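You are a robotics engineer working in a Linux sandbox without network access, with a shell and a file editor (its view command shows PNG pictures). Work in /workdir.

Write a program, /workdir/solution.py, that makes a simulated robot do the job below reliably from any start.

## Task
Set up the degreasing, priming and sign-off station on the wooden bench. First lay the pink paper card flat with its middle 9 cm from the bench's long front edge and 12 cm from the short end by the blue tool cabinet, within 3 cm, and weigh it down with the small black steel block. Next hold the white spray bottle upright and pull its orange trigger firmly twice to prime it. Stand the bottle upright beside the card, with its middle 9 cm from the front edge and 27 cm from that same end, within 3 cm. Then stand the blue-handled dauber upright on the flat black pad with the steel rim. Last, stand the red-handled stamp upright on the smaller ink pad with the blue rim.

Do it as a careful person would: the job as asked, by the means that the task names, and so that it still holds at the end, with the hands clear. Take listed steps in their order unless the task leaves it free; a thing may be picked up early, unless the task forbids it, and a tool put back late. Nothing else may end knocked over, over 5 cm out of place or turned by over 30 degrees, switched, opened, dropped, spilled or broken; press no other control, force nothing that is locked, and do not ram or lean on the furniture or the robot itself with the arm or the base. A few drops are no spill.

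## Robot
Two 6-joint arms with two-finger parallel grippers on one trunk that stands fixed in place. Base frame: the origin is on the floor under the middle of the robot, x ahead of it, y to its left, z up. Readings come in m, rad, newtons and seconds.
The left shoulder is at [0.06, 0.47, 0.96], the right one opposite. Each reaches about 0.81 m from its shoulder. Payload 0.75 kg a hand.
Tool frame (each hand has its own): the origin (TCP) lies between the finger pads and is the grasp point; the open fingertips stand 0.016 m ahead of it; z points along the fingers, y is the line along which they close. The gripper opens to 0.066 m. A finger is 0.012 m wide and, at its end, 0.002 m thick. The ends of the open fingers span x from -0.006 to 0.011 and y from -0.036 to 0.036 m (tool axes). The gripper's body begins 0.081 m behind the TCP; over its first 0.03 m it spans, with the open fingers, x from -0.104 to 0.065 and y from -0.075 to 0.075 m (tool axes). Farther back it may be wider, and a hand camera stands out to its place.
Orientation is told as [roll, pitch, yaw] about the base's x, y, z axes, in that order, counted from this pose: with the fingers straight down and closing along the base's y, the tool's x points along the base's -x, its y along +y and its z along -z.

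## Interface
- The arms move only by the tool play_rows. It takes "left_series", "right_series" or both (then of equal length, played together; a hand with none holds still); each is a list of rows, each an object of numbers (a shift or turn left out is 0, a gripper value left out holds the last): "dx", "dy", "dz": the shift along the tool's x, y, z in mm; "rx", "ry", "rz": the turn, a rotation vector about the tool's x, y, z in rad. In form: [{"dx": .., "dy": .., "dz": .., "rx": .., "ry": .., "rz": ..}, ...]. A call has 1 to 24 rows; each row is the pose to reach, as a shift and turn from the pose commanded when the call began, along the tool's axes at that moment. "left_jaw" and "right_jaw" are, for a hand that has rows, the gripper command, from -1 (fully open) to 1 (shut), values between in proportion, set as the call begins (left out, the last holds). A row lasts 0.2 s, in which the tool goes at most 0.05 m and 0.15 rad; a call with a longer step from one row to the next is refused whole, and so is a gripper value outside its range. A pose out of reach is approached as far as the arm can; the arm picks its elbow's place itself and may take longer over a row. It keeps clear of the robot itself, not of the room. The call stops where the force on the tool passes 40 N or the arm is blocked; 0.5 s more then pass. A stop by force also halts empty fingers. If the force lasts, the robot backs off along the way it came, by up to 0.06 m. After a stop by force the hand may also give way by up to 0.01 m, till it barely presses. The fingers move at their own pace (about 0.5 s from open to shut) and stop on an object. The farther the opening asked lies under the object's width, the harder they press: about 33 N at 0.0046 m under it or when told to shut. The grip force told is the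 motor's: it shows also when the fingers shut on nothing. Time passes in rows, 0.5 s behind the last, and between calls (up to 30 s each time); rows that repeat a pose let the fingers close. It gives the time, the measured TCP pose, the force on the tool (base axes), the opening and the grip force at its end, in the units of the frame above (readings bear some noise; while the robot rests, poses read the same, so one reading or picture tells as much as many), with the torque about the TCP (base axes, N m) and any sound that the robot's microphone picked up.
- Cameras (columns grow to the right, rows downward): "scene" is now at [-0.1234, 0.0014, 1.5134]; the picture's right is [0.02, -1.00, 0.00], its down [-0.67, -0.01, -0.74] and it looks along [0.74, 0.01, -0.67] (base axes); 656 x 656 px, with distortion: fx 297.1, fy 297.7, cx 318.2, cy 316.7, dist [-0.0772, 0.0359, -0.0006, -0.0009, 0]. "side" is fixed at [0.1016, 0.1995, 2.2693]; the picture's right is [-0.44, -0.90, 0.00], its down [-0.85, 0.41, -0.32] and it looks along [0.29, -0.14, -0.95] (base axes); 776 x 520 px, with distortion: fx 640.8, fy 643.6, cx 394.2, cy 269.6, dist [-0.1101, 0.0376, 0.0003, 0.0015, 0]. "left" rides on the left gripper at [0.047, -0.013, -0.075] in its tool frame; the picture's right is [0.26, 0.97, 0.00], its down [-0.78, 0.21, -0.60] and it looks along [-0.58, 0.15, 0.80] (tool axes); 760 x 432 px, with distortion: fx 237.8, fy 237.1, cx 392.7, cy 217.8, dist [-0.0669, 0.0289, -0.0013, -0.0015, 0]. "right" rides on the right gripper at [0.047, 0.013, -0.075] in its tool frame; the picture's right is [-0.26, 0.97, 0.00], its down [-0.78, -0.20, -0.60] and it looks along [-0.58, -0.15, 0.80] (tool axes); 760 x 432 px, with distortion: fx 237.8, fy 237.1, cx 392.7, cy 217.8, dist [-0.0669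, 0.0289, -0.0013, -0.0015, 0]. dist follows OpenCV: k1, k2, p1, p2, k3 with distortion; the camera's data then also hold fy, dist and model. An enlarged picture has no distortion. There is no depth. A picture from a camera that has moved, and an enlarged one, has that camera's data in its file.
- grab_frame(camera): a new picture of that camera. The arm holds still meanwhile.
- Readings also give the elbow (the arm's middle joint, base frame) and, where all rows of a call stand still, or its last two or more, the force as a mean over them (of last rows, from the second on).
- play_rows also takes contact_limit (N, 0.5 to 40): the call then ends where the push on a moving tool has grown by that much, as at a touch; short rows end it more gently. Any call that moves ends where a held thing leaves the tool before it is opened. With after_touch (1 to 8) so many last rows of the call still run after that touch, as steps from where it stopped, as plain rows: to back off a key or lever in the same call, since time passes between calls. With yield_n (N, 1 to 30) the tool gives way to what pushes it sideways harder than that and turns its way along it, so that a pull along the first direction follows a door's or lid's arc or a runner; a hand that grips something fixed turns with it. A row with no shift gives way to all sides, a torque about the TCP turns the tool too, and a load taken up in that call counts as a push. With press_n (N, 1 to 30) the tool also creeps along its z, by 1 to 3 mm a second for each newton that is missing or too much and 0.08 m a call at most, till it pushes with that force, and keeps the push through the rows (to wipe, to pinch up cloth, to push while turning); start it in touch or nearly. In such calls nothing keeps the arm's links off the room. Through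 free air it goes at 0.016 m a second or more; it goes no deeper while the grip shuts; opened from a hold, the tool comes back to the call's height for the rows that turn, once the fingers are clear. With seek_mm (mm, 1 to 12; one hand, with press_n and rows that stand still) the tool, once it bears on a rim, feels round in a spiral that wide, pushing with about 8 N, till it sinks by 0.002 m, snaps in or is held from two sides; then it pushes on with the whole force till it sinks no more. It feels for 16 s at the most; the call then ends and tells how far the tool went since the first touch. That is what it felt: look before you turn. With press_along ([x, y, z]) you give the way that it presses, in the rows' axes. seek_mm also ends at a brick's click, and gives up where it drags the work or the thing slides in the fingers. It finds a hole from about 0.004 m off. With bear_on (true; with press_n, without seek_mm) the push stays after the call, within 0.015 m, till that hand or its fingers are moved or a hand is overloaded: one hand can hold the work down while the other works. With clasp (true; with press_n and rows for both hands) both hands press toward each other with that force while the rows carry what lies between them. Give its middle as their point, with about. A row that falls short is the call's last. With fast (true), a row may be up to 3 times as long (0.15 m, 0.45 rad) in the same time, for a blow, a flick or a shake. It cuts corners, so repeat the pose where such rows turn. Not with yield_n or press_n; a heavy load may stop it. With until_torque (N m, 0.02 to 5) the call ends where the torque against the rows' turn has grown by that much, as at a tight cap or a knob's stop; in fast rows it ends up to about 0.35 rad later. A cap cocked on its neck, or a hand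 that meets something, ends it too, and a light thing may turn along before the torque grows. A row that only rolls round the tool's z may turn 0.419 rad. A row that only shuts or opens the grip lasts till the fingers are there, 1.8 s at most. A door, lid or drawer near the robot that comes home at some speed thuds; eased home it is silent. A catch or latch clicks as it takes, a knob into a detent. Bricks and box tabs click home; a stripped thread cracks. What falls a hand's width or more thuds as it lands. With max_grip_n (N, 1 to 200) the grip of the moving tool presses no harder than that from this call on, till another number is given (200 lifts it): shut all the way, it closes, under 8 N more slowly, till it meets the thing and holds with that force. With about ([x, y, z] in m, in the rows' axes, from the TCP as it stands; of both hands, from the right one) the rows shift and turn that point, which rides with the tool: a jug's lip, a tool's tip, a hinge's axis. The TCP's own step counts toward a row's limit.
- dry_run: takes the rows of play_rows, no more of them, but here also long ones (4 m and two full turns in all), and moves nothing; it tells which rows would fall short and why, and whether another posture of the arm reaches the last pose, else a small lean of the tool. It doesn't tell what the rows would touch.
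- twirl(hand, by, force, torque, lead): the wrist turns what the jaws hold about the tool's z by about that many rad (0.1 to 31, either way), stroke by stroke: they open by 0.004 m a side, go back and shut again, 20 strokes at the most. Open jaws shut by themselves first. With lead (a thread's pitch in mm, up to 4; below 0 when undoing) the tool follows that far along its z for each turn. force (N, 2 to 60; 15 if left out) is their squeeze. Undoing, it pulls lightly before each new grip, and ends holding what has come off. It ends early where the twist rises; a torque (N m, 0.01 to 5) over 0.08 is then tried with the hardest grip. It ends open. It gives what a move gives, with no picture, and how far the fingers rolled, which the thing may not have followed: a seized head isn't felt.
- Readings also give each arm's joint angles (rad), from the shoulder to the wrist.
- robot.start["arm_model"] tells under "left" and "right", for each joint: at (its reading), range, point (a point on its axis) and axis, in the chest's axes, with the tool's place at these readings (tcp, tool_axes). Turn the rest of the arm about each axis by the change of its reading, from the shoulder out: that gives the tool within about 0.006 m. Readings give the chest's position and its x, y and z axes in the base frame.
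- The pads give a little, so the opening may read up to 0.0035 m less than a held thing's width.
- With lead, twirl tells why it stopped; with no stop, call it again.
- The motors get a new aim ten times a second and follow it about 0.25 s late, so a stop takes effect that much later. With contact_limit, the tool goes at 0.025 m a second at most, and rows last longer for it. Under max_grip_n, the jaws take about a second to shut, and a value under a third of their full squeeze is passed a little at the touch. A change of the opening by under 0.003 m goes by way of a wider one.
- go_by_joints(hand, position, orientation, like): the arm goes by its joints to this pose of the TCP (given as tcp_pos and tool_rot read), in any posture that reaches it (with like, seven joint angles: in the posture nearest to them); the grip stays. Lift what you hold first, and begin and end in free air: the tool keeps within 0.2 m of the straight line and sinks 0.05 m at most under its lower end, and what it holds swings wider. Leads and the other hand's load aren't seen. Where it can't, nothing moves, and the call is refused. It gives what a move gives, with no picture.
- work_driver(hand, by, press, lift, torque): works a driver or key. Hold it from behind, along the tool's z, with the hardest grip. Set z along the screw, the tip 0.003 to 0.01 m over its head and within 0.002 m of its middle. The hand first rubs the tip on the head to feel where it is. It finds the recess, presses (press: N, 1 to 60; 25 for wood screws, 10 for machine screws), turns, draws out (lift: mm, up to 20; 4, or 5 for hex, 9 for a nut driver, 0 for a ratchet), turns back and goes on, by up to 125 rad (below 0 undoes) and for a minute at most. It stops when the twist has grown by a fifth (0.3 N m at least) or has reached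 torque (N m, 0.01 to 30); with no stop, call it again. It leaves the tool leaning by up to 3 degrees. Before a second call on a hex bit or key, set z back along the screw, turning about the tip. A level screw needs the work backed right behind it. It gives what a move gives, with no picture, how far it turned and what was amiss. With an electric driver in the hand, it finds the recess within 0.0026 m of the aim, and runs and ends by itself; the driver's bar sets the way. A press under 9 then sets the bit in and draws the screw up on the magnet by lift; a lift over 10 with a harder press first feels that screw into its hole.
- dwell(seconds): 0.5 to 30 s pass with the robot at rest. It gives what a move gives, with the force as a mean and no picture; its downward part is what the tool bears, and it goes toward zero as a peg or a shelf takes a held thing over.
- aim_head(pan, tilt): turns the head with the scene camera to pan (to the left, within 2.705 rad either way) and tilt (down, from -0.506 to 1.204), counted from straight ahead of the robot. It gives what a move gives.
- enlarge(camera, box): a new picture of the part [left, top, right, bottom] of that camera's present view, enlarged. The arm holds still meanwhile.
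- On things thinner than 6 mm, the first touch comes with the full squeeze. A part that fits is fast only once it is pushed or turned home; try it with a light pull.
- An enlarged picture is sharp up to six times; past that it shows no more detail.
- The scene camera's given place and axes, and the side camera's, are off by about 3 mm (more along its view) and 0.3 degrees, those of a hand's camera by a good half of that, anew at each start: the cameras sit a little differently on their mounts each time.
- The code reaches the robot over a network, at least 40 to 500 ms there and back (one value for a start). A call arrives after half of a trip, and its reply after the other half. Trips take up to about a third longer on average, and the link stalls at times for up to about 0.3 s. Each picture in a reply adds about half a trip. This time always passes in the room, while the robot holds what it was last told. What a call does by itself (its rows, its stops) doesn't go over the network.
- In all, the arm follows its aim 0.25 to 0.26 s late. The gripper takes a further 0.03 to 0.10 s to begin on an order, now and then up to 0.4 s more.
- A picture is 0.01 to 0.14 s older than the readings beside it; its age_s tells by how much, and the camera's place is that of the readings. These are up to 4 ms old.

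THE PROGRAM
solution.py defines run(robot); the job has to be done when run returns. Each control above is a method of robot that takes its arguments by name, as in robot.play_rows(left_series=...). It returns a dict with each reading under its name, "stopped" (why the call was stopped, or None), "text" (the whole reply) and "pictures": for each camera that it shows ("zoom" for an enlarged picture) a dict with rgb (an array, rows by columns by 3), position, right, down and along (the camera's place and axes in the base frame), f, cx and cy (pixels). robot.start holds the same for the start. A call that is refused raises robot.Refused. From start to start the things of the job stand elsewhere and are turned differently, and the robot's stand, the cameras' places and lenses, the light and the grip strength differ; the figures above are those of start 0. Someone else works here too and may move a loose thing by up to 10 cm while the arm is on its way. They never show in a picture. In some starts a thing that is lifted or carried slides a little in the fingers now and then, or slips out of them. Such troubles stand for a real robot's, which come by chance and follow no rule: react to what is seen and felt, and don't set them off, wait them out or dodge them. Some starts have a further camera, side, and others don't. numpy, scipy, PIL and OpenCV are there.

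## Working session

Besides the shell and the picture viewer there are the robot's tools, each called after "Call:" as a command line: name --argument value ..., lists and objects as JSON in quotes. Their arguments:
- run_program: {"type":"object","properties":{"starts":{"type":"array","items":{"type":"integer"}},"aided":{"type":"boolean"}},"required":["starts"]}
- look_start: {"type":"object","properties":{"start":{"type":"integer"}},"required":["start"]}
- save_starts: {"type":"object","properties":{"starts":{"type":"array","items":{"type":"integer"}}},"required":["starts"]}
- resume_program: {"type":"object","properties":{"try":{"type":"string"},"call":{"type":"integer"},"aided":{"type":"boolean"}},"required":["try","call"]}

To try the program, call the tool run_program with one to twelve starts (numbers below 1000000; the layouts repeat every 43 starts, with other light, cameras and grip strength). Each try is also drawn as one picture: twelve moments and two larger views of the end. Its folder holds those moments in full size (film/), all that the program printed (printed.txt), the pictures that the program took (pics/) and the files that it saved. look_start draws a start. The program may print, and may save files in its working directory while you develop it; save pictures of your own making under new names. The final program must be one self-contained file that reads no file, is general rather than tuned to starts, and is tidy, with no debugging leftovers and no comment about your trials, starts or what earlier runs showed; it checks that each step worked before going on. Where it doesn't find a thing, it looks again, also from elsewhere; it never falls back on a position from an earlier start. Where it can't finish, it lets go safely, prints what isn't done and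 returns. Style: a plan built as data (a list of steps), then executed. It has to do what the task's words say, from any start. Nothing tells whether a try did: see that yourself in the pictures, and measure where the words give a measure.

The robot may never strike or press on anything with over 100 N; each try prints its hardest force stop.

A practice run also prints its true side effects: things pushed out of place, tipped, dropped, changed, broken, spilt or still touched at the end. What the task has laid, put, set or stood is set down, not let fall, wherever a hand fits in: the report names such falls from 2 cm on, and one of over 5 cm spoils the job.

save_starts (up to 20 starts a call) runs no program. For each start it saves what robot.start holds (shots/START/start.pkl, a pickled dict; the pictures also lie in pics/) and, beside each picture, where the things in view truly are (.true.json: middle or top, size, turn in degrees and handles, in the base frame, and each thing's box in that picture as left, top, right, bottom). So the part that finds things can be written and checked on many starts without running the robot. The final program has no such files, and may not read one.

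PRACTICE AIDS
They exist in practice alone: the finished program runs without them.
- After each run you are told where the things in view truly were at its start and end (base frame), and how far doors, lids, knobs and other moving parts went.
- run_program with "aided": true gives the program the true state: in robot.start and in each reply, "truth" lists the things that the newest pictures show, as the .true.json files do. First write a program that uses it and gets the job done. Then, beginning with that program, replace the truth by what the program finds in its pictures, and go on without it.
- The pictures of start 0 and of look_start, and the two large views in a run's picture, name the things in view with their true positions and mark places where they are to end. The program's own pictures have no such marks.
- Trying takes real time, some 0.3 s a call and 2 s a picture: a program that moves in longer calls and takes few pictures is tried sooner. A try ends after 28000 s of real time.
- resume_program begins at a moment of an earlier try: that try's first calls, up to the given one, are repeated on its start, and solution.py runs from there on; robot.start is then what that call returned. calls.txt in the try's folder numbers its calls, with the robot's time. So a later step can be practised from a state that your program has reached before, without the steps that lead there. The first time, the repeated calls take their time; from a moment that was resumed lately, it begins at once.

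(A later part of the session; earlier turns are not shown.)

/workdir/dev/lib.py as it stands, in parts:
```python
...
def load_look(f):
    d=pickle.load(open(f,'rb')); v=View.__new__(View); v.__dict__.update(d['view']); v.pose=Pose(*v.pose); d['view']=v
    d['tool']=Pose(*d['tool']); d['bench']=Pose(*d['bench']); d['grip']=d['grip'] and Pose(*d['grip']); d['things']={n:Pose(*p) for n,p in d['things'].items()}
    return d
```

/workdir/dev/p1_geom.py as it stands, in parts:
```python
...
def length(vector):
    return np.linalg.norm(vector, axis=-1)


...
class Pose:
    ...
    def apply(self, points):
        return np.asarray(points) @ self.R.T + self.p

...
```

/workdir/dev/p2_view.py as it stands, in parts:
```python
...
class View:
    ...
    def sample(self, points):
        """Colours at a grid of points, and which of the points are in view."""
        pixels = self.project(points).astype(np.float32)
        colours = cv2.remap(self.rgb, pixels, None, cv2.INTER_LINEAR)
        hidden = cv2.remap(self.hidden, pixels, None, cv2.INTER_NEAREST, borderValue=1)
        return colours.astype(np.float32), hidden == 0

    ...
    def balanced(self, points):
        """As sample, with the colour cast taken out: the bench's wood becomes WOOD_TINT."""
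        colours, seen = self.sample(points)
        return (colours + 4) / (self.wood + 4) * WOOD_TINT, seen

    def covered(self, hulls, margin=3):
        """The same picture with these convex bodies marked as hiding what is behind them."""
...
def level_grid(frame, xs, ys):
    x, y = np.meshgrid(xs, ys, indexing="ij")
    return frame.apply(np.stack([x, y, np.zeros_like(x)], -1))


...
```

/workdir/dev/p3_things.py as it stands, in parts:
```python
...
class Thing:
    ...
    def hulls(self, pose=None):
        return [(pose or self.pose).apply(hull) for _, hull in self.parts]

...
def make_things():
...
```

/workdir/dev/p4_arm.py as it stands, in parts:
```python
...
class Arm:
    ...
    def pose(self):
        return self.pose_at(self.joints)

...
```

Call:
run_program --starts '[81,121,122,123,124,126,128,130,131,132,133,135]' --aided true

```text
start 81: the program ran to its end; ended at 319 s after 213 calls; force stops 0; side effects: none; picture: runs/025_start81/film.png
truly, at the start (base frame, m): index card middle [0.509, -0.088, 0.901], turned 180.0 degrees; fitting bench top top [0.78, 0.85, 0.9], turned -90.0 degrees; setting block middle [0.48, -0.32, 0.912], turned 180.0 degrees; spray bottle middle [0.505, 0.026, 1.035], turned 90.0 degrees; spray bottle trigger middle [0.505, -0.01, 1.125], turned to -0.0 degrees (shut 0.0, open 20.0); primer dauber middle [0.487, 0.31, 0.942], turned -64.0 degrees; primer pad middle [0.513, 0.168, 0.909], turned 114.0 degrees; rubber stamp middle [0.566, -0.299, 0.939], turned -94.0 degrees; ink pad middle [0.542, -0.2, 0.907], turned 17.0 degrees
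truly, at the end (base frame, m): index card middle [0.516, -0.224, 0.901], turned 177.0 degrees; fitting bench top top [0.78, 0.85, 0.9], turned -90.0 degrees; setting block middle [0.52, -0.243, 0.915], turned 178.0 degrees; spray bottle middle [0.518, -0.071, 1.035], turned 92.0 degrees; spray bottle trigger middle [0.519, -0.108, 1.125], turned to -0.0 degrees (shut 0.0, open 20.0); primer dauber middle [0.512, 0.168, 0.961], turned -64.0 degrees; primer pad middle [0.513, 0.168, 0.909], turned 114.0 degrees; rubber stamp middle [0.548, -0.16, 0.954], turned -34.0 degrees; ink pad middle [0.546, -0.162, 0.908], turned -3.0 degrees; plastic cup middle [0.55, 0.56, 0.95], turned 180.0 degrees; kitchen scale tare button middle [0.514, 0.725, 0.919], slid to -0.0 (shut 0.0, open 0.002)
truly, parts that move: spray bottle trigger turns from 0 (shut) to 20 (open) degrees: -0 at the start, -0 to 20 on the way, -0 at the end; kitchen scale tare button slides from 0 (shut) to 2 (open) mm: -0 at the start, -0 to -0 on the way, -0 at the end; warming oven heat dial turns from 0 (shut) to 270 (open) degrees: -0 at the start, -0 to -0 on the way, -0 at the end; warming oven door turns from 0 (shut) to 110 (open) degrees: 0 at the start, 0 to 0 on the way, 0 at the end; right fitting bench drawer slides from 0 (shut) to 465 (open) mm: 0 at the start, 0 to 0 on the way, 0 at the end
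Planning anew: the dauber is not where it was.
All steps are done.

start 121: the program ran to its end; ended at 267 s after 164 calls; force stops 0; side effects: none; picture: runs/025_start121/film.png
truly, at the start (base frame, m): index card middle [0.448, -0.117, 0.901], turned -180.0 degrees; fitting bench top top [0.73, 0.85, 0.9], turned -90.0 degrees; setting block middle [0.43, -0.32, 0.912], turned -180.0 degrees; spray bottle middle [0.467, -0.01, 1.035], turned 90.0 degrees; spray bottle trigger middle [0.467, -0.046, 1.125], turned to -0.0 degrees (shut 0.0, open 20.0); primer dauber middle [0.44, 0.46, 0.942], turned -46.0 degrees; primer pad middle [0.495, 0.146, 0.909], turned 32.0 degrees; rubber stamp middle [0.496, -0.237, 0.939], turned 29.0 degrees; ink pad middle [0.594, -0.182, 0.907], turned 111.0 degrees
truly, at the end (base frame, m): index card middle [0.472, -0.229, 0.901], turned -179.0 degrees; fitting bench top top [0.73, 0.85, 0.9], turned -90.0 degrees; setting block middle [0.472, -0.228, 0.915], turned -179.0 degrees; spray bottle middle [0.476, -0.083, 1.035], turned 84.0 degrees; spray bottle trigger middle [0.473, -0.12, 1.125], turned to -0.0 degrees (shut 0.0, open 20.0); primer dauber middle [0.493, 0.146, 0.961], turned -137.0 degrees; primer pad middle [0.495, 0.146, 0.909], turned 32.0 degrees; rubber stamp middle [0.596, -0.181, 0.953], turned 26.0 degrees; ink pad middle [0.595, -0.182, 0.907], turned 111.0 degrees; plastic cup middle [0.5, 0.56, 0.95], turned -180.0 degrees; kitchen scale tare button middle [0.464, 0.725, 0.919], slid to -0.0 (shut 0.0, open 0.002); adhesive nozzle middle [0.64, 0.505, 0.93], turned -180.0 degrees; kitchen scale middle [0.55, 0.78, 0.909], turned -90.0 degrees
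truly, parts that move: spray bottle trigger turns from 0 (shut) to 20 (open) degrees: -0 at the start, -0 to 20 on the way, -0 at the end; kitchen scale tare button slides from 0 (shut) to 2 (open) mm: -0 at the start, -0 to -0 on the way, -0 at the end; warming oven heat dial turns from 0 (shut) to 270 (open) degrees: -0 at the start, -0 to -0 on the way, -0 at the end; warming oven door turns from 0 (shut) to 110 (open) degrees: 0 at the start, 0 to 0 on the way, 0 at the end; right fitting bench drawer slides from 0 (shut) to 465 (open) mm: 0 at the start, 0 to 0 on the way, 0 at the end
All steps are done.

start 122: the program ran to its end; ended at 232 s after 149 calls; force stops 0; side effects: none; picture: runs/025_start122/film.png
truly, at the start (base frame, m): index card middle [0.393, -0.171, 0.901], turned 180.0 degrees; fitting bench top top [0.68, 0.85, 0.9], turned -90.0 degrees; setting block middle [0.431, -0.331, 0.912], turned -75.0 degrees; spray bottle middle [0.389, 0.088, 1.035], turned 90.0 degrees; spray bottle trigger middle [0.389, 0.052, 1.125], turned to -0.0 degrees (shut 0.0, open 20.0); primer dauber middle [0.519, 0.36, 0.942], turned 88.0 degrees; primer pad middle [0.389, 0.287, 0.909], turned -18.0 degrees; rubber stamp middle [0.496, -0.196, 0.939], turned -82.0 degrees; ink pad middle [0.596, -0.228, 0.907], turned -62.0 degrees; measuring jug middle [0.63, 0.24, 0.972], turned 20.0 degrees; warming oven door middle [0.661, -0.134, 1.215], turned to 0.0 degrees (shut 0.0, open 110.0); warming oven heat dial middle [0.644, -0.24, 0.972], turned to -0.0 degrees (shut 0.0, open 270.0)
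truly, at the end (base frame, m): index card middle [0.405, -0.23, 0.901], turned 178.0 degrees; fitting bench top top [0.68, 0.85, 0.9], turned -90.0 degrees; setting block middle [0.405, -0.23, 0.915], turned -34.0 degrees; spray bottle middle [0.428, -0.084, 1.035], turned 95.0 degrees; spray bottle trigger middle [0.431, -0.121, 1.125], turned to -0.0 degrees (shut 0.0, open 20.0); primer dauber middle [0.39, 0.28, 0.961], turned -9.0 degrees; primer pad middle [0.389, 0.287, 0.909], turned -18.0 degrees; rubber stamp middle [0.6, -0.229, 0.953], turned -91.0 degrees; ink pad middle [0.597, -0.228, 0.907], turned -62.0 degrees; plastic cup middle [0.45, 0.56, 0.95], turned 180.0 degrees; kitchen scale tare button middle [0.414, 0.725, 0.919], slid to -0.0 (shut 0.0, open 0.002); adhesive nozzle middle [0.59, 0.505, 0.93], turned 180.0 degrees; kitchen scale middle [0.5, 0.78, 0.909], turned -90.0 degrees; adhesive nozzle middle [0.62, 0.585, 0.93], turned 180.0 degrees
truly, parts that move: spray bottle trigger turns from 0 (shut) to 20 (open) degrees: -0 at the start, -0 to 20 on the way, -0 at the end; warming oven door turns from 0 (shut) to 110 (open) degrees: 0 at the start, 0 to 0 on the way, 0 at the end; warming oven heat dial turns from 0 (shut) to 270 (open) degrees: -0 at the start, -0 to -0 on the way, -0 at the end; kitchen scale tare button slides from 0 (shut) to 2 (open) mm: -0 at the start, -0 to -0 on the way, -0 at the end; right fitting bench drawer slides from 0 (shut) to 465 (open) mm: 0 at the start, 0 to 0 on the way, 0 at the end
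Planning anew: the card is not where it was.
All steps are done.

start 123: the program ran to its end; ended at 225 s after 144 calls; force stops 0; side effects: none; picture: runs/025_start123/film.png
truly, at the start (base frame, m): index card middle [0.481, -0.26, 0.901], turned -180.0 degrees; fitting bench top top [0.78, 0.8, 0.9], turned -90.0 degrees; setting block middle [0.503, -0.382, 0.912], turned -6.0 degrees; spray bottle middle [0.517, -0.016, 1.035], turned 90.0 degrees; spray bottle trigger middle [0.517, -0.052, 1.125], turned to -0.0 degrees (shut 0.0, open 20.0); primer dauber middle [0.458, 0.294, 0.942], turned 67.0 degrees; primer pad middle [0.551, 0.132, 0.909], turned 144.0 degrees; rubber stamp middle [0.627, -0.352, 0.939], turned 163.0 degrees; ink pad middle [0.712, -0.195, 0.907], turned 56.0 degrees
truly, at the end (base frame, m): index card middle [0.525, -0.279, 0.901], turned -180.0 degrees; fitting bench top top [0.78, 0.8, 0.9], turned -90.0 degrees; setting block middle [0.526, -0.278, 0.915], turned 1.0 degrees; spray bottle middle [0.518, -0.116, 1.035], turned 81.0 degrees; spray bottle trigger middle [0.512, -0.152, 1.125], turned to -0.0 degrees (shut 0.0, open 20.0); primer dauber middle [0.548, 0.131, 0.961], turned -19.0 degrees; primer pad middle [0.551, 0.132, 0.909], turned 144.0 degrees; rubber stamp middle [0.715, -0.194, 0.953], turned 150.0 degrees; ink pad middle [0.713, -0.195, 0.907], turned 56.0 degrees; plastic cup middle [0.55, 0.51, 0.95], turned -180.0 degrees; kitchen scale tare button middle [0.514, 0.675, 0.919], slid to -0.0 (shut 0.0, open 0.002); kitchen scale middle [0.6, 0.73, 0.909], turned -90.0 degrees
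truly, parts that move: spray bottle trigger turns from 0 (shut) to 20 (open) degrees: -0 at the start, -0 to 20 on the way, -0 at the end; kitchen scale tare button slides from 0 (shut) to 2 (open) mm: -0 at the start, -0 to -0 on the way, -0 at the end; right fitting bench drawer slides from 0 (shut) to 465 (open) mm: 0 at the start, 0 to 0 on the way, 0 at the end; warming oven heat dial turns from 0 (shut) to 270 (open) degrees: -0 at the start, -0 to -0 on the way, -0 at the end; warming oven door turns from 0 (shut) to 110 (open) degrees: 0 at the start, 0 to 0 on the way, 0 at the end
All steps are done.

start 124: the program ran to its end; ended at 95 s after 66 calls; force stops 0; side effects: ink pad was pushed out of place; picture: runs/025_start124/film.png
truly, at the start (base frame, m): index card middle [0.509, -0.088, 0.901], turned 180.0 degrees; fitting bench top top [0.78, 0.85, 0.9], turned -90.0 degrees; setting block middle [0.48, -0.32, 0.912], turned 180.0 degrees; spray bottle middle [0.505, 0.026, 1.035], turned 90.0 degrees; spray bottle trigger middle [0.505, -0.01, 1.125], turned to -0.0 degrees (shut 0.0, open 20.0); primer dauber middle [0.487, 0.31, 0.942], turned -64.0 degrees; primer pad middle [0.513, 0.168, 0.909], turned 114.0 degrees; rubber stamp middle [0.566, -0.299, 0.939], turned -94.0 degrees; ink pad middle [0.542, -0.2, 0.907], turned 17.0 degrees
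truly, at the end (base frame, m): index card middle [0.509, -0.088, 0.901], turned 180.0 degrees; fitting bench top top [0.78, 0.85, 0.9], turned -90.0 degrees; setting block middle [0.48, -0.32, 0.912], turned 180.0 degrees; spray bottle middle [0.505, 0.026, 1.035], turned 90.0 degrees; spray bottle trigger middle [0.505, -0.01, 1.125], turned to -0.0 degrees (shut 0.0, open 20.0); primer dauber middle [0.487, 0.31, 0.942], turned -64.0 degrees; primer pad middle [0.513, 0.168, 0.909], turned 114.0 degrees; rubber stamp middle [0.566, -0.299, 0.939], turned -94.0 degrees; ink pad middle [0.655, -0.148, 0.907], turned 17.0 degrees; plastic cup middle [0.55, 0.56, 0.95], turned 180.0 degrees; kitchen scale tare button middle [0.514, 0.725, 0.919], slid to -0.0 (shut 0.0, open 0.002)
truly, parts that move: spray bottle trigger turns from 0 (shut) to 20 (open) degrees: -0 at the start, -0 to -0 on the way, -0 at the end; kitchen scale tare button slides from 0 (shut) to 2 (open) mm: -0 at the start, -0 to -0 on the way, -0 at the end; warming oven heat dial turns from 0 (shut) to 270 (open) degrees: -0 at the start, -0 to -0 on the way, -0 at the end; warming oven door turns from 0 (shut) to 110 (open) degrees: 0 at the start, 0 to 0 on the way, 0 at the end; right fitting bench drawer slides from 0 (shut) to 465 (open) mm: 0 at the start, 0 to 0 on the way, 0 at the end
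Setback: the right hand does not see the card.
Setback: the right hand does not see the card.
Setback: the right hand does not see the card.
Setback: the right hand does not see the card.
Stopping: there were too many setbacks.
Not done: lay the card at its place; weigh the card down with the block; put the ink pad back, if it was in the way; hold the bottle upright and pull its trigger twice; stand the bottle beside the card; stand the dauber on the primer pad; stand the stamp on the ink pad.

start 126: the program ran to its end; ended at 216 s after 145 calls; force stops 0; side effects: none; picture: runs/025_start126/film.png
truly, at the start (base frame, m): index card middle [0.385, -0.12, 0.901], turned 180.0 degrees; fitting bench top top [0.68, 0.9, 0.9], turned -90.0 degrees; setting block middle [0.406, -0.287, 0.912], turned -175.0 degrees; spray bottle middle [0.377, 0.051, 1.035], turned 90.0 degrees; spray bottle trigger middle [0.377, 0.015, 1.125], turned to -0.0 degrees (shut 0.0, open 20.0); primer dauber middle [0.441, 0.424, 0.942], turned 50.0 degrees; primer pad middle [0.43, 0.232, 0.909], turned 178.0 degrees; rubber stamp middle [0.457, -0.225, 0.939], turned 171.0 degrees; ink pad middle [0.607, -0.096, 0.907], turned -161.0 degrees; warming oven door middle [0.661, -0.084, 1.215], turned to 0.0 degrees (shut 0.0, open 110.0); warming oven heat dial middle [0.644, -0.19, 0.972], turned to -0.0 degrees (shut 0.0, open 270.0); measuring jug middle [0.63, 0.29, 0.972], turned 20.0 degrees
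truly, at the end (base frame, m): index card middle [0.424, -0.163, 0.901], turned 180.0 degrees; fitting bench top top [0.68, 0.9, 0.9], turned -90.0 degrees; setting block middle [0.412, -0.163, 0.915], turned 150.0 degrees; spray bottle middle [0.425, -0.021, 1.035], turned 101.0 degrees; spray bottle trigger middle [0.432, -0.057, 1.125], turned to -0.0 degrees (shut 0.0, open 20.0); primer dauber middle [0.43, 0.229, 0.961], turned 0.0 degrees; primer pad middle [0.43, 0.232, 0.909], turned 178.0 degrees; rubber stamp middle [0.608, -0.098, 0.953], turned -162.0 degrees; ink pad middle [0.608, -0.095, 0.907], turned -161.0 degrees; plastic cup middle [0.45, 0.61, 0.95], turned 180.0 degrees; kitchen scale tare button middle [0.414, 0.775, 0.919], slid to -0.0 (shut 0.0, open 0.002); adhesive nozzle middle [0.59, 0.555, 0.93], turned 180.0 degrees; adhesive nozzle middle [0.62, 0.635, 0.93], turned 180.0 degrees; kitchen scale middle [0.5, 0.83, 0.909], turned -90.0 degrees
truly, parts that move: spray bottle trigger turns from 0 (shut) to 20 (open) degrees: -0 at the start, -0 to 20 on the way, -0 at the end; warming oven door turns from 0 (shut) to 110 (open) degrees: 0 at the start, 0 to 0 on the way, 0 at the end; warming oven heat dial turns from 0 (shut) to 270 (open) degrees: -0 at the start, -0 to -0 on the way, -0 at the end; kitchen scale tare button slides from 0 (shut) to 2 (open) mm: -0 at the start, -0 to -0 on the way, -0 at the end; right fitting bench drawer slides from 0 (shut) to 465 (open) mm: 0 at the start, 0 to 0 on the way, 0 at the end
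All steps are done.

start 128: the program ran to its end; ended at 250 s after 142 calls; force stops 0; side effects: none; picture: runs/025_start128/film.png
truly, at the start (base frame, m): index card middle [0.388, -0.112, 0.901], turned 180.0 degrees; fitting bench top top [0.68, 0.85, 0.9], turned -90.0 degrees; setting block middle [0.38, -0.32, 0.912], turned 180.0 degrees; spray bottle middle [0.414, 0.069, 1.035], turned 90.0 degrees; spray bottle trigger middle [0.414, 0.033, 1.125], turned to -0.0 degrees (shut 0.0, open 20.0); primer dauber middle [0.382, 0.401, 0.942], turned 59.0 degrees; primer pad middle [0.457, 0.262, 0.909], turned -81.0 degrees; rubber stamp middle [0.586, -0.322, 0.939], turned -33.0 degrees; ink pad middle [0.565, -0.194, 0.907], turned 88.0 degrees; warming oven door middle [0.661, -0.134, 1.215], turned to 0.0 degrees (shut 0.0, open 110.0); measuring jug middle [0.63, 0.24, 0.972], turned 20.0 degrees; warming oven heat dial middle [0.644, -0.24, 0.972], turned to -0.0 degrees (shut 0.0, open 270.0)
truly, at the end (base frame, m): index card middle [0.425, -0.236, 0.901], turned 180.0 degrees; fitting bench top top [0.68, 0.85, 0.9], turned -90.0 degrees; setting block middle [0.424, -0.235, 0.915], turned -179.0 degrees; spray bottle middle [0.429, -0.083, 1.035], turned 94.0 degrees; spray bottle trigger middle [0.432, -0.12, 1.125], turned to -0.0 degrees (shut 0.0, open 20.0); primer dauber middle [0.459, 0.259, 0.961], turned 85.0 degrees; primer pad middle [0.457, 0.262, 0.909], turned -81.0 degrees; rubber stamp middle [0.566, -0.193, 0.953], turned -40.0 degrees; ink pad middle [0.567, -0.194, 0.907], turned 88.0 degrees; plastic cup middle [0.45, 0.56, 0.95], turned 180.0 degrees; kitchen scale tare button middle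 [0.414, 0.725, 0.919], slid to -0.0 (shut 0.0, open 0.002); adhesive nozzle middle [0.59, 0.505, 0.93], turned 180.0 degrees; kitchen scale middle [0.5, 0.78, 0.909], turned -90.0 degrees; adhesive nozzle middle [0.62, 0.585, 0.93], turned 180.0 degrees
truly, parts that move: spray bottle trigger turns from 0 (shut) to 20 (open) degrees: -0 at the start, -0 to 20 on the way, -0 at the end; warming oven door turns from 0 (shut) to 110 (open) degrees: 0 at the start, 0 to 0 on the way, 0 at the end; warming oven heat dial turns from 0 (shut) to 270 (open) degrees: -0 at the start, -0 to -0 on the way, -0 at the end; kitchen scale tare button slides from 0 (shut) to 2 (open) mm: -0 at the start, -0 to -0 on the way, -0 at the end; right fitting bench drawer slides from 0 (shut) to 465 (open) mm: 0 at the start, 0 to 0 on the way, 0 at the end
All steps are done.

start 130: the program ran to its end; ended at 278 s after 179 calls; force stops 0; side effects: none; picture: runs/025_start130/film.png
truly, at the start (base frame, m): index card middle [0.453, -0.12, 0.901], turned 180.0 degrees; fitting bench top top [0.73, 0.8, 0.9], turned -90.0 degrees; setting block middle [0.468, -0.384, 0.912], turned 99.0 degrees; spray bottle middle [0.42, 0.026, 1.035], turned 90.0 degrees; spray bottle trigger middle [0.42, -0.01, 1.125], turned to -0.0 degrees (shut 0.0, open 20.0); primer dauber middle [0.415, 0.284, 0.942], turned -39.0 degrees; primer pad middle [0.425, 0.164, 0.909], turned 166.0 degrees; rubber stamp middle [0.541, -0.332, 0.939], turned -132.0 degrees; ink pad middle [0.641, -0.298, 0.907], turned 49.0 degrees; plastic cup middle [0.5, 0.51, 0.95], turned 180.0 degrees; kitchen scale tare button middle [0.464, 0.675, 0.919], slid to -0.0 (shut 0.0, open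 0.002); adhesive nozzle middle [0.64, 0.455, 0.93], turned 180.0 degrees; adhesive nozzle middle [0.67, 0.535, 0.93], turned 180.0 degrees; kitchen scale middle [0.55, 0.73, 0.909], turned -90.0 degrees; sponge middle [0.7, 0.35, 0.916]; adhesive nozzle middle [0.745, 0.48, 0.93], turned 180.0 degrees
truly, at the end (base frame, m): index card middle [0.465, -0.281, 0.901], turned 178.0 degrees; fitting bench top top [0.73, 0.8, 0.9], turned -90.0 degrees; setting block middle [0.465, -0.28, 0.915], turned -92.0 degrees; spray bottle middle [0.479, -0.13, 1.035], turned 88.0 degrees; spray bottle trigger middle [0.477, -0.167, 1.125], turned to -0.0 degrees (shut 0.0, open 20.0); primer dauber middle [0.425, 0.162, 0.961], turned -13.0 degrees; primer pad middle [0.425, 0.164, 0.909], turned 166.0 degrees; rubber stamp middle [0.645, -0.299, 0.953], turned -109.0 degrees; ink pad middle [0.642, -0.298, 0.907], turned 49.0 degrees; plastic cup middle [0.5, 0.51, 0.95], turned 180.0 degrees; kitchen scale tare button middle [0.464, 0.675, 0.919], slid to -0.0 (shut 0.0, open 0.002); kitchen scale middle [0.55, 0.73, 0.909], turned -90.0 degrees; adhesive nozzle middle [0.64, 0.455, 0.93], turned 180.0 degrees
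truly, parts that move: spray bottle trigger turns from 0 (shut) to 20 (open) degrees: -0 at the start, -0 to 20 on the way, -0 at the end; kitchen scale tare button slides from 0 (shut) to 2 (open) mm: -0 at the start, -0 to -0 on the way, -0 at the end; warming oven door turns from 0 (shut) to 110 (open) degrees: 0 at the start, 0 to 0 on the way, 0 at the end; warming oven heat dial turns from 0 (shut) to 270 (open) degrees: -0 at the start, -0 to -0 on the way, -0 at the end; right fitting bench drawer slides from 0 (shut) to 465 (open) mm: 0 at the start, 0 to 0 on the way, 0 at the end
Planning anew: the stamp is not where it was.
Planning anew: the stamp is not where it was.
All steps are done.

start 131: the program ran to its end; ended at 214 s after 152 calls; force stops 0; side effects: none; picture: runs/025_start131/film.png
truly, at the start (base frame, m): index card middle [0.427, -0.094, 0.901], turned 180.0 degrees; fitting bench top top [0.73, 0.95, 0.9], turned -90.0 degrees; setting block middle [0.43, -0.22, 0.912], turned 180.0 degrees; spray bottle middle [0.446, 0.175, 1.035], turned 90.0 degrees; spray bottle trigger middle [0.446, 0.139, 1.125], turned to -0.0 degrees (shut 0.0, open 20.0); primer dauber middle [0.42, 0.398, 0.942], turned 171.0 degrees; primer pad middle [0.478, 0.306, 0.909], turned 89.0 degrees; rubber stamp middle [0.666, -0.221, 0.939], turned 128.0 degrees; ink pad middle [0.63, 0.02, 0.907], turned -25.0 degrees; measuring jug middle [0.68, 0.34, 0.972], turned 20.0 degrees; warming oven door middle [0.711, -0.034, 1.215], turned to 0.0 degrees (shut 0.0, open 110.0)
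truly, at the end (base frame, m): index card middle [0.477, -0.132, 0.901], turned 180.0 degrees; fitting bench top top [0.73, 0.95, 0.9], turned -90.0 degrees; setting block middle [0.479, -0.133, 0.915], turned -180.0 degrees; spray bottle middle [0.474, 0.028, 1.035], turned 103.0 degrees; spray bottle trigger middle [0.482, -0.007, 1.125], turned to -0.0 degrees (shut 0.0, open 20.0); primer dauber middle [0.481, 0.303, 0.961], turned 101.0 degrees; primer pad middle [0.478, 0.306, 0.909], turned 89.0 degrees; rubber stamp middle [0.628, 0.014, 0.953], turned 150.0 degrees; ink pad middle [0.63, 0.02, 0.907], turned -24.0 degrees; plastic cup middle [0.5, 0.66, 0.95], turned 180.0 degrees; kitchen scale tare button middle [0.464, 0.825, 0.919], slid to -0.0 (shut 0.0, open 0.002); adhesive nozzle middle [0.64, 0.605, 0.93], turned 180.0 degrees
truly, parts that move: spray bottle trigger turns from 0 (shut) to 20 (open) degrees: -0 at the start, -0 to 20 on the way, -0 at the end; warming oven door turns from 0 (shut) to 110 (open) degrees: 0 at the start, 0 to 0 on the way, 0 at the end; kitchen scale tare button slides from 0 (shut) to 2 (open) mm: -0 at the start, -0 to -0 on the way, -0 at the end; right fitting bench drawer slides from 0 (shut) to 465 (open) mm: 0 at the start, 0 to 0 on the way, 0 at the end; warming oven heat dial turns from 0 (shut) to 270 (open) degrees: -0 at the start, -0 to -0 on the way, -0 at the end
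All steps are done.

start 132: the program ran to its end; ended at 249 s after 169 calls; force stops 0; side effects: none; picture: runs/025_start132/film.png
truly, at the start (base frame, m): index card middle [0.433, -0.183, 0.901], turned -180.0 degrees; fitting bench top top [0.73, 0.85, 0.9], turned -90.0 degrees; setting block middle [0.434, -0.329, 0.912], turned 13.0 degrees; spray bottle middle [0.415, -0.012, 1.035], turned 90.0 degrees; spray bottle trigger middle [0.415, -0.048, 1.125], turned to -0.0 degrees (shut 0.0, open 20.0); primer dauber middle [0.428, 0.43, 0.942], turned -35.0 degrees; primer pad middle [0.413, 0.222, 0.909], turned -87.0 degrees; rubber stamp middle [0.428, -0.265, 0.939], turned -10.0 degrees; ink pad middle [0.64, -0.232, 0.907], turned 170.0 degrees; warming oven door middle [0.711, -0.134, 1.215], turned to 0.0 degrees (shut 0.0, open 110.0); warming oven heat dial middle [0.694, -0.24, 0.972], turned to -0.0 degrees (shut 0.0, open 270.0)
truly, at the end (base frame, m): index card middle [0.475, -0.228, 0.901], turned 179.0 degrees; fitting bench top top [0.73, 0.85, 0.9], turned -90.0 degrees; setting block middle [0.479, -0.227, 0.915], turned -62.0 degrees; spray bottle middle [0.477, -0.069, 1.035], turned 88.0 degrees; spray bottle trigger middle [0.476, -0.106, 1.125], turned to -0.0 degrees (shut 0.0, open 20.0); primer dauber middle [0.411, 0.221, 0.961], turned -92.0 degrees; primer pad middle [0.413, 0.222, 0.909], turned -87.0 degrees; rubber stamp middle [0.641, -0.229, 0.953], turned -2.0 degrees; ink pad middle [0.641, -0.231, 0.907], turned 171.0 degrees; plastic cup middle [0.5, 0.56, 0.95], turned -180.0 degrees; kitchen scale tare button middle [0.464, 0.725, 0.919], slid to -0.0 (shut 0.0, open 0.002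); kitchen scale middle [0.55, 0.78, 0.909], turned -90.0 degrees; adhesive nozzle middle [0.64, 0.505, 0.93], turned -180.0 degrees
truly, parts that move: spray bottle trigger turns from 0 (shut) to 20 (open) degrees: -0 at the start, -0 to 20 on the way, -0 at the end; warming oven door turns from 0 (shut) to 110 (open) degrees: 0 at the start, 0 to 0 on the way, 0 at the end; warming oven heat dial turns from 0 (shut) to 270 (open) degrees: -0 at the start, -0 to -0 on the way, -0 at the end; kitchen scale tare button slides from 0 (shut) to 2 (open) mm: -0 at the start, -0 to -0 on the way, -0 at the end; right fitting bench drawer slides from 0 (shut) to 465 (open) mm: 0 at the start, 0 to 0 on the way, 0 at the end
All steps are done.

start 133: the program ran to its end; ended at 258 s after 179 calls; force stops 0; side effects: none; picture: runs/025_start133/film.png
truly, at the start (base frame, m): index card middle [0.498, -0.083, 0.901], turned 180.0 degrees; fitting bench top top [0.78, 0.85, 0.9], turned -90.0 degrees; setting block middle [0.48, -0.32, 0.912], turned 180.0 degrees; spray bottle middle [0.549, 0.03, 1.035], turned 90.0 degrees; spray bottle trigger middle [0.549, -0.006, 1.125], turned to -0.0 degrees (shut 0.0, open 20.0); primer dauber middle [0.477, 0.299, 0.942], turned -64.0 degrees; primer pad middle [0.56, 0.226, 0.909], turned -93.0 degrees; rubber stamp middle [0.721, -0.313, 0.939], turned -128.0 degrees; ink pad middle [0.548, -0.237, 0.907], turned -78.0 degrees
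truly, at the end (base frame, m): index card middle [0.525, -0.211, 0.901], turned 179.0 degrees; fitting bench top top [0.78, 0.85, 0.9], turned -90.0 degrees; setting block middle [0.528, -0.192, 0.915], turned 179.0 degrees; spray bottle middle [0.524, -0.065, 1.035], turned 94.0 degrees; spray bottle trigger middle [0.527, -0.102, 1.125], turned to -0.0 degrees (shut 0.0, open 20.0); primer dauber middle [0.556, 0.222, 0.961], turned -94.0 degrees; primer pad middle [0.56, 0.226, 0.909], turned -93.0 degrees; rubber stamp middle [0.549, -0.277, 0.954], turned -91.0 degrees; ink pad middle [0.549, -0.275, 0.908], turned -89.0 degrees; plastic cup middle [0.55, 0.56, 0.95], turned 180.0 degrees; kitchen scale tare button middle [0.514, 0.725, 0.919], slid to -0.0 (shut 0.0, open 0.002)
truly, parts that move: spray bottle trigger turns from 0 (shut) to 20 (open) degrees: -0 at the start, -0 to 20 on the way, -0 at the end; kitchen scale tare button slides from 0 (shut) to 2 (open) mm: -0 at the start, -0 to -0 on the way, -0 at the end; warming oven heat dial turns from 0 (shut) to 270 (open) degrees: -0 at the start, -0 to -0 on the way, -0 at the end; warming oven door turns from 0 (shut) to 110 (open) degrees: 0 at the start, 0 to 0 on the way, 0 at the end; right fitting bench drawer slides from 0 (shut) to 465 (open) mm: 0 at the start, 0 to 0 on the way, 0 at the end
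All steps are done.

start 135: the program ran to its end; ended at 371 s after 210 calls; force stops 0; side effects: none; picture: runs/025_start135/film.png
truly, at the start (base frame, m): index card middle [0.456, -0.005, 0.901], turned 180.0 degrees; fitting bench top top [0.73, 0.9, 0.9], turned -90.0 degrees; setting block middle [0.495, -0.278, 0.912], turned 165.0 degrees; spray bottle middle [0.498, 0.101, 1.035], turned 90.0 degrees; spray bottle trigger middle [0.498, 0.065, 1.125], turned to -0.0 degrees (shut 0.0, open 20.0); primer dauber middle [0.493, 0.5, 0.942], turned -115.0 degrees; primer pad middle [0.474, 0.284, 0.909], turned 160.0 degrees; rubber stamp middle [0.614, -0.228, 0.939], turned -39.0 degrees; ink pad middle [0.478, -0.165, 0.907], turned -140.0 degrees; warming oven door middle [0.711, -0.084, 1.215], turned to 0.0 degrees (shut 0.0, open 110.0)
truly, at the end (base frame, m): index card middle [0.473, -0.202, 0.901], turned -179.0 degrees; fitting bench top top [0.73, 0.9, 0.9], turned -90.0 degrees; setting block middle [0.487, -0.212, 0.915], turned -149.0 degrees; spray bottle middle [0.472, -0.026, 1.035], turned 92.0 degrees; spray bottle trigger middle [0.474, -0.063, 1.125], turned to -0.0 degrees (shut 0.0, open 20.0); primer dauber middle [0.473, 0.281, 0.961], turned 160.0 degrees; primer pad middle [0.474, 0.284, 0.909], turned 160.0 degrees; rubber stamp middle [0.482, -0.122, 0.954], turned 12.0 degrees; ink pad middle [0.481, -0.124, 0.908], turned -161.0 degrees; plastic cup middle [0.5, 0.61, 0.95], turned 180.0 degrees; kitchen scale tare button middle [0.464, 0.775, 0.919], slid to -0.0 (shut 0.0, open 0.002); adhesive nozzle middle [0.64, 0.555, 0.93], turned 180.0 degrees
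truly, parts that move: spray bottle trigger turns from 0 (shut) to 20 (open) degrees: -0 at the start, -0 to 20 on the way, -0 at the end; warming oven door turns from 0 (shut) to 110 (open) degrees: 0 at the start, 0 to 0 on the way, 0 at the end; kitchen scale tare button slides from 0 (shut) to 2 (open) mm: -0 at the start, -0 to -0 on the way, -0 at the end; warming oven heat dial turns from 0 (shut) to 270 (open) degrees: -0 at the start, -0 to -0 on the way, -0 at the end; right fitting bench drawer slides from 0 (shut) to 465 (open) mm: 0 at the start, 0 to 0 on the way, 0 at the end
Planning anew: the ink pad is not where it was.
Planning anew: the ink pad is not where it was.
All steps are done.
```

```bash
cd /workdir; grep -v "look right fix\|play r\|   at " runs/025_start124/trace.txt | tail -28 | cut -c1-170; ls runs/025_start124/look* | tail -5 | xargs -n1 basename; cat dev/looks.py
```

```text
[27] look right  fix [ 0.7  1.3 -0.9] [0.1 0.1 0.1] err [ -3.   4.  -5.  29.  16. -25.   9.   0.   3.] 0.7
[27]   slid 0.0 z 22.4 true (23.0, 0, array([3.9, 3.8]))
[29] look right  fix [ 0.5 -0.3  0.4] [ 0.1  0.1 -0. ] err [ -4.   3.  -4.  31.  16. -26.   9.   1.   3.] 0.7
[29]   slid 0.0 z 24.1 true (24.0, 0, array([4.4, 3.8]))
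[29]   hand card gone (-0.17, 0.0) moved [0. 0.] 0 true [6.2 2.5]
[35] look right  fix [-0.8 -0.1 -0.2] [-0.  0.  0.] err [ -4.   2.  -3.  32.  16. -27.   9.   0.   3.] 1.0
[35]   hand ink pad seen (0.73, 1.0) moved [ 1.3 -0.7] 0 true [6.5 3.6]
[35]   hand card gone (-0.06, 0.0) moved [0. 0.] 0 true [7.  3.4]
[36] choose card right head 30 tilt 30 top False turn 0 goal [ 83.7 126.4   0. ] lift 0.0 0.1
[40] look right  fix [-1.3 -2.5  0.2] [-0.  -0.1 -0.2] err [ -0.  -4.   3.  26.  17. -18.  10.  -2.   2.] 1.0
[40]   hand card gone (0.44, 0.79) moved [0. 0.] 0 true [7.  3.4]
[41] TROUBLE the right hand does not see the card
[46] STEP lay the card at its place
[46] choose card right head 30 tilt 30 top False turn 0 goal [ 83.7 126.4   0. ] lift 0.0 0.1
[48] look right  fix [0.2 0.6 0.1] [ 0.1 -0.2  0.1] err [  1.  -5.   3.  25.  14. -19.  10.  -2.   1.] 1.0
[48]   hand card gone (0.5, 0.97) moved [0. 0.] 0 true [6.3 2.7]
[49] TROUBLE the right hand does not see the card
[54] STEP lay the card at its place
[54] choose card right head 20 tilt 30 top False turn 0 goal [ 83.7 126.4   0. ] lift 0.0 0.1
[56] look right  fix [-0.9  0.3  0. ] [ 0. -0. -0.] err [  2.  -5.   2.  24.  15. -17.   9.  -2.   1.] 1.0
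[56]   hand card gone (0.45, 0.99) moved [0. 0.] 0 true [6.3 2.7]
[57] TROUBLE the right hand does not see the card
[62] STEP lay the card at its place
[62] choose card right head 30 tilt 30 top False turn 0 goal [ 83.7 126.4   0. ] lift 0.0 0.1
[64] look right  fix [ 0.3  0.  -0.3] [-0.  -0.   0.1] err [  2.  -4.   2.  24.  15. -19.  10.  -2.   1.] 1.0
[64]   hand card gone (0.47, 0.97) moved [0. 0.] 0 true [6.4 2.6]
[65] TROUBLE the right hand does not see the card
[65] TROUBLE there were too many setbacks
look035.pkl
look040.pkl
look048.pkl
look056.pkl
look064.pkl
# usage: looks.py run cols width n n n ...
exec(open('/workdir/dev/lib.py').read())
run=glob.glob(f'/workdir/runs/{sys.argv[1]}*')[0]; cols,w=int(sys.argv[2]),int(sys.argv[3]); ims=[]; T=make_things()
for n in sys.argv[4:]:
    d=load_look(f'{run}/look{int(n):03d}.pkl'); v=d['view']; im=v.rgb[...,::-1].copy()
    for name,p in d['things'].items():
        if name==d['held']: p=d['tool']*d['grip'].inverse()
        for _,h in T[name].parts:
            P=p.apply(h)
            if ((P-v.pose.p)@v.pose.R[:,2]).min()>0.01: cv2.polylines(im,[cv2.convexHull(v.project(P).astype(np.int32))],True,(0,255,0),1)
    for h in finger_hulls(d['gap']): cv2.polylines(im,[cv2.convexHull(v.project(d['tool'].apply(h)).astype(np.int32))],True,(255,200,0),1)
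    cv2.putText(im,n,(5,25),0,0.8,(0,0,255),2); ims.append(cv2.resize(im,(w,w*im.shape[0]//im.shape[1]),interpolation=cv2.INTER_AREA))
while len(ims)%cols: ims.append(ims[0]*0)
cv2.imwrite('/workdir/m.png',np.vstack([np.hstack(ims[i:i+cols]) for i in range(0,len(ims),cols)]))
```

```bash
cd /workdir; cat > dev/t24.py <<'E'
exec(open('/workdir/dev/lib.py').read())
T=make_things(); ims=[]
for n in (35,48):
    d=load_look(f'runs/025_start124/look{n:03d}.pkl'); v=d['view']; p=d['things']['card']
    c,s=v.sample(level_grid(p,np.linspace(-.055,.055,5),np.linspace(-.03,.03,3))); b,_=v.balanced(level_grid(p,np.linspace(-.055,.055,5),np.linspace(-.03,.03,3)))
    print('wood',v.wood); 
    for x,y,z in zip(c.reshape(-1,3),b.reshape(-1,3),s.ravel()):
        if z: print(x,'r/g %.2f b/g %.2f b/r %.2f'%(y[0]/y[1],y[2]/y[1],y[2]/y[0]),end='; ')
    print(); ims.append(cv2.resize(v.rgb[...,::-1],(570,324)))
cv2.imwrite('m.png',np.hstack(ims))
E
python3 dev/t24.py
```

```text
wood [255. 220. 174.]
[255. 228. 242.] r/g 1.12 b/g 1.03 b/r 0.92; [255. 225. 237.] r/g 1.14 b/g 1.03 b/r 0.90; [254. 216. 232.] r/g 1.18 b/g 1.05 b/r 0.89; [255. 210. 227.] r/g 1.22 b/g 1.05 b/r 0.87; [254. 201. 217.] r/g 1.26 b/g 1.05 b/r 0.83; 
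wood [218. 187. 146.]
[235. 177. 193.] r/g 1.32 b/g 1.07 b/r 0.81; [228. 184. 200.] r/g 1.23 b/g 1.07 b/r 0.87; [235. 179. 195.] r/g 1.30 b/g 1.07 b/r 0.82; [235. 173. 189.] r/g 1.35 b/g 1.07 b/r 0.80; [227. 180. 197.] r/g 1.25 b/g 1.08 b/r 0.86; [234. 176. 194.] r/g 1.32 b/g 1.08 b/r 0.82; [235. 170. 187.] r/g 1.37 b/g 1.08 b/r 0.79; [229. 169. 188.] r/g 1.35 b/g 1.09 b/r 0.81; [235. 161. 177.] r/g 1.45 b/g 1.08 b/r 0.75; [235. 166. 184.] r/g 1.40 b/g 1.09 b/r 0.78; [229. 165. 184.] r/g 1.38 b/g 1.10 b/r 0.80; [227. 146. 163.] r/g 1.54 b/g 1.10 b/r 0.71; [236. 163. 180.] r/g 1.44 b/g 1.09 b/r 0.76; [228. 157. 176.] r/g 1.44 b/g 1.10 b/r 0.77; [227. 144. 161.] r/g 1.56 b/g 1.10 b/r 0.70; 
```

View /workdir/m.png

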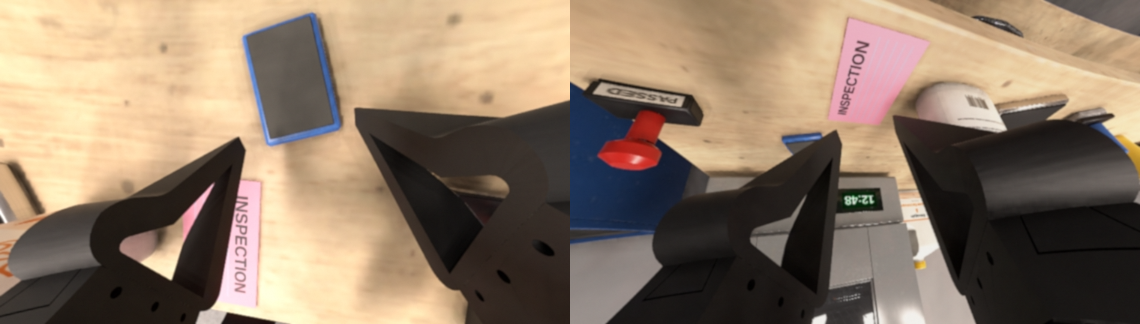

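```bash
cd /workdir; cat > dev/t25.py <<'E'
exec(open('/workdir/dev/lib.py').read())
T=make_things(); C=[];W=[];runs=[]
for run in sorted(glob.glob('runs/02[2345]_start*')):
    for f in sorted(glob.glob(run+'/look*.pkl'))[::2]:
        d=load_look(f); v=d['view']; P=d['things']
        if 'card' not in P or 'bottle' not in P: continue
        t=d['truth'].get('card')
        if t and length(P['card'].p[:2]-t['centre'][:2])<0.015:
            vv=v.covered([h for n,p in P.items() if n!='card' for h in T[n].hulls(p)],6)
            if length(P['card'].p-v.pose.p)<0.3:
                b,s=vv.balanced(level_grid(P['card'],np.linspace(-.05,.05,11),np.linspace(-.028,.028,7)))
                if s.sum()>20: C.append(np.r_[np.percentile(b[s][:,0]/b[s][:,1],25),np.percentile(b[s][:,2]/b[s][:,1],25),np.median(b[s][:,1]),len(runs)])
        if length(P['bottle'].p-v.pose.p)<0.35:
            g=P['bottle'].apply(np.array([[[x,0,z] for x in np.linspace(-.03,.03,7)] for z in np.linspace(.02,.11,9)]))
            b,s=v.covered([h for n,p in P.items() if n not in('bottle','card') for h in T[n].hulls(p)],6).balanced(g)
            if s.sum()>20: W.append(np.r_[np.percentile(b[s][:,0]/b[s][:,1],75),np.percentile(b[s][:,2]/b[s][:,1],75),np.median(b[s][:,1])])
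    runs.append(run)
C=np.array(C);W=np.array(W); q=[0,1,5,25,50,75,95,99,100]
print(len(C),'card r/g, b/g, g\n',np.percentile(C[:,:3],q,axis=0).T.round(2)); print(len(W),'white\n',np.percentile(W,q,axis=0).T.round(2))
for c in C[np.argsort(C[:,0])[:14]]: print(c[:3].round(2),runs[int(c[3])][5:],end='; ')
E
python3 dev/t25.py
```

```text
430 card r/g, b/g, g
 [[1.21 1.29 1.35 1.4  1.44 1.5  1.6  1.64 1.68]
 [1.01 1.03 1.05 1.08 1.09 1.11 1.13 1.14 1.14]
 [0.29 0.33 0.37 0.47 0.52 0.55 0.59 0.63 0.68]]
262 white
 [[1.02 1.03 1.03 1.05 1.07 1.12 1.2  1.24 1.27]
 [0.84 0.86 0.87 0.91 0.93 0.94 0.95 0.96 0.97]
 [0.07 0.24 0.3  0.36 0.42 0.73 0.83 0.88 0.94]]
[1.21 1.02 0.49] 023_start30; [1.27 1.07 0.61] 025_start124; [1.27 1.07 0.58] 025_start124; [1.28 1.08 0.56] 025_start124; [1.29 1.07 0.55] 025_start124; [1.3  1.03 0.55] 022_start13; [1.3  1.09 0.55] 022_start16; [1.31 1.08 0.57] 023_start24; [1.31 1.08 0.55] 023_start6; [1.31 1.04 0.62] 024_start90; [1.31 1.08 0.58] 023_start24; [1.32 1.08 0.55] 022_start6; [1.32 1.07 0.58] 022_start19; [1.32 1.08 0.53] 022_start5; 
```

```bash
cd /workdir; cat dev/t20.py; python3 dev/t20.py '025*' > /tmp/before.txt 2>&1; tail -30 /tmp/before.txt | cut -c1-160
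```

```text
# verdicts of recheck on all logged looks of some runs
exec(open('/workdir/dev/lib.py').read())
import os
stat=Counter()
for run in sorted(sum((glob.glob('/workdir/runs/'+a) for a in sys.argv[1:]),[])):
    room=fake_room(0)
    fs=sorted(glob.glob(run+'/look*.pkl')); d=load_look(fs[0])
    off=np.median([d['things'][n].p[:2]-np.array(d['truth'][n]['centre'][:2]) for n in ('card','stamp','block') if n in d['things'] and n in d['truth']],axis=0)
    for f in fs:
        d=load_look(f); room.bench=d['bench']
        for n,th in room.things.items():
            for k,t in room.things.items(): t.pose=d['things'].get(k)
            if th.pose is None or n==d['held'] or length(th.pose.p-d['view'].pose.p)>0.32 or n not in d['truth']: continue
            b=th.pose; true=np.array(d['truth'][n]['centre'][:2])+off; r=room.recheck(d['view'],th,False); stat[n,r]+=1
            if th.pose is not b: print(os.path.basename(run),f[-7:-4],n,'err',round(length(b.p[:2]-true)*1000),'->',round(length(th.pose.p[:2]-true)*1000),'turn',round(np.degrees(th.pose.yaw-b.yaw)))
print(sorted(stat.items()))
025_start121 042 card err 18 -> 1 turn 1
025_start128 023 card err 11 -> 3 turn 0
025_start130 021 card err 21 -> 2 turn 178
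025_start130 041 stamp err 0 -> 18 turn -13
025_start130 049 stamp err 18 -> 0 turn 2
025_start133 040 card err 17 -> 2 turn 0
025_start135 042 card err 22 -> 1 turn 177
025_start135 060 ink pad err 1 -> 19 turn 0
025_start135 067 ink pad err 19 -> 2 turn 0
025_start81 043 card err 17 -> 4 turn 176
025_start81 108 dauber err 6 -> 4 turn 55
025_start81 165 dauber err 6 -> 4 turn 54
[(('block', 'hidden'), 138), (('block', 'seen'), 166), (('bottle', 'gone'), 1), (('bottle', 'hidden'), 132), (('bottle', 'seen'), 90), (('card', 'gone'), 7), ((
```

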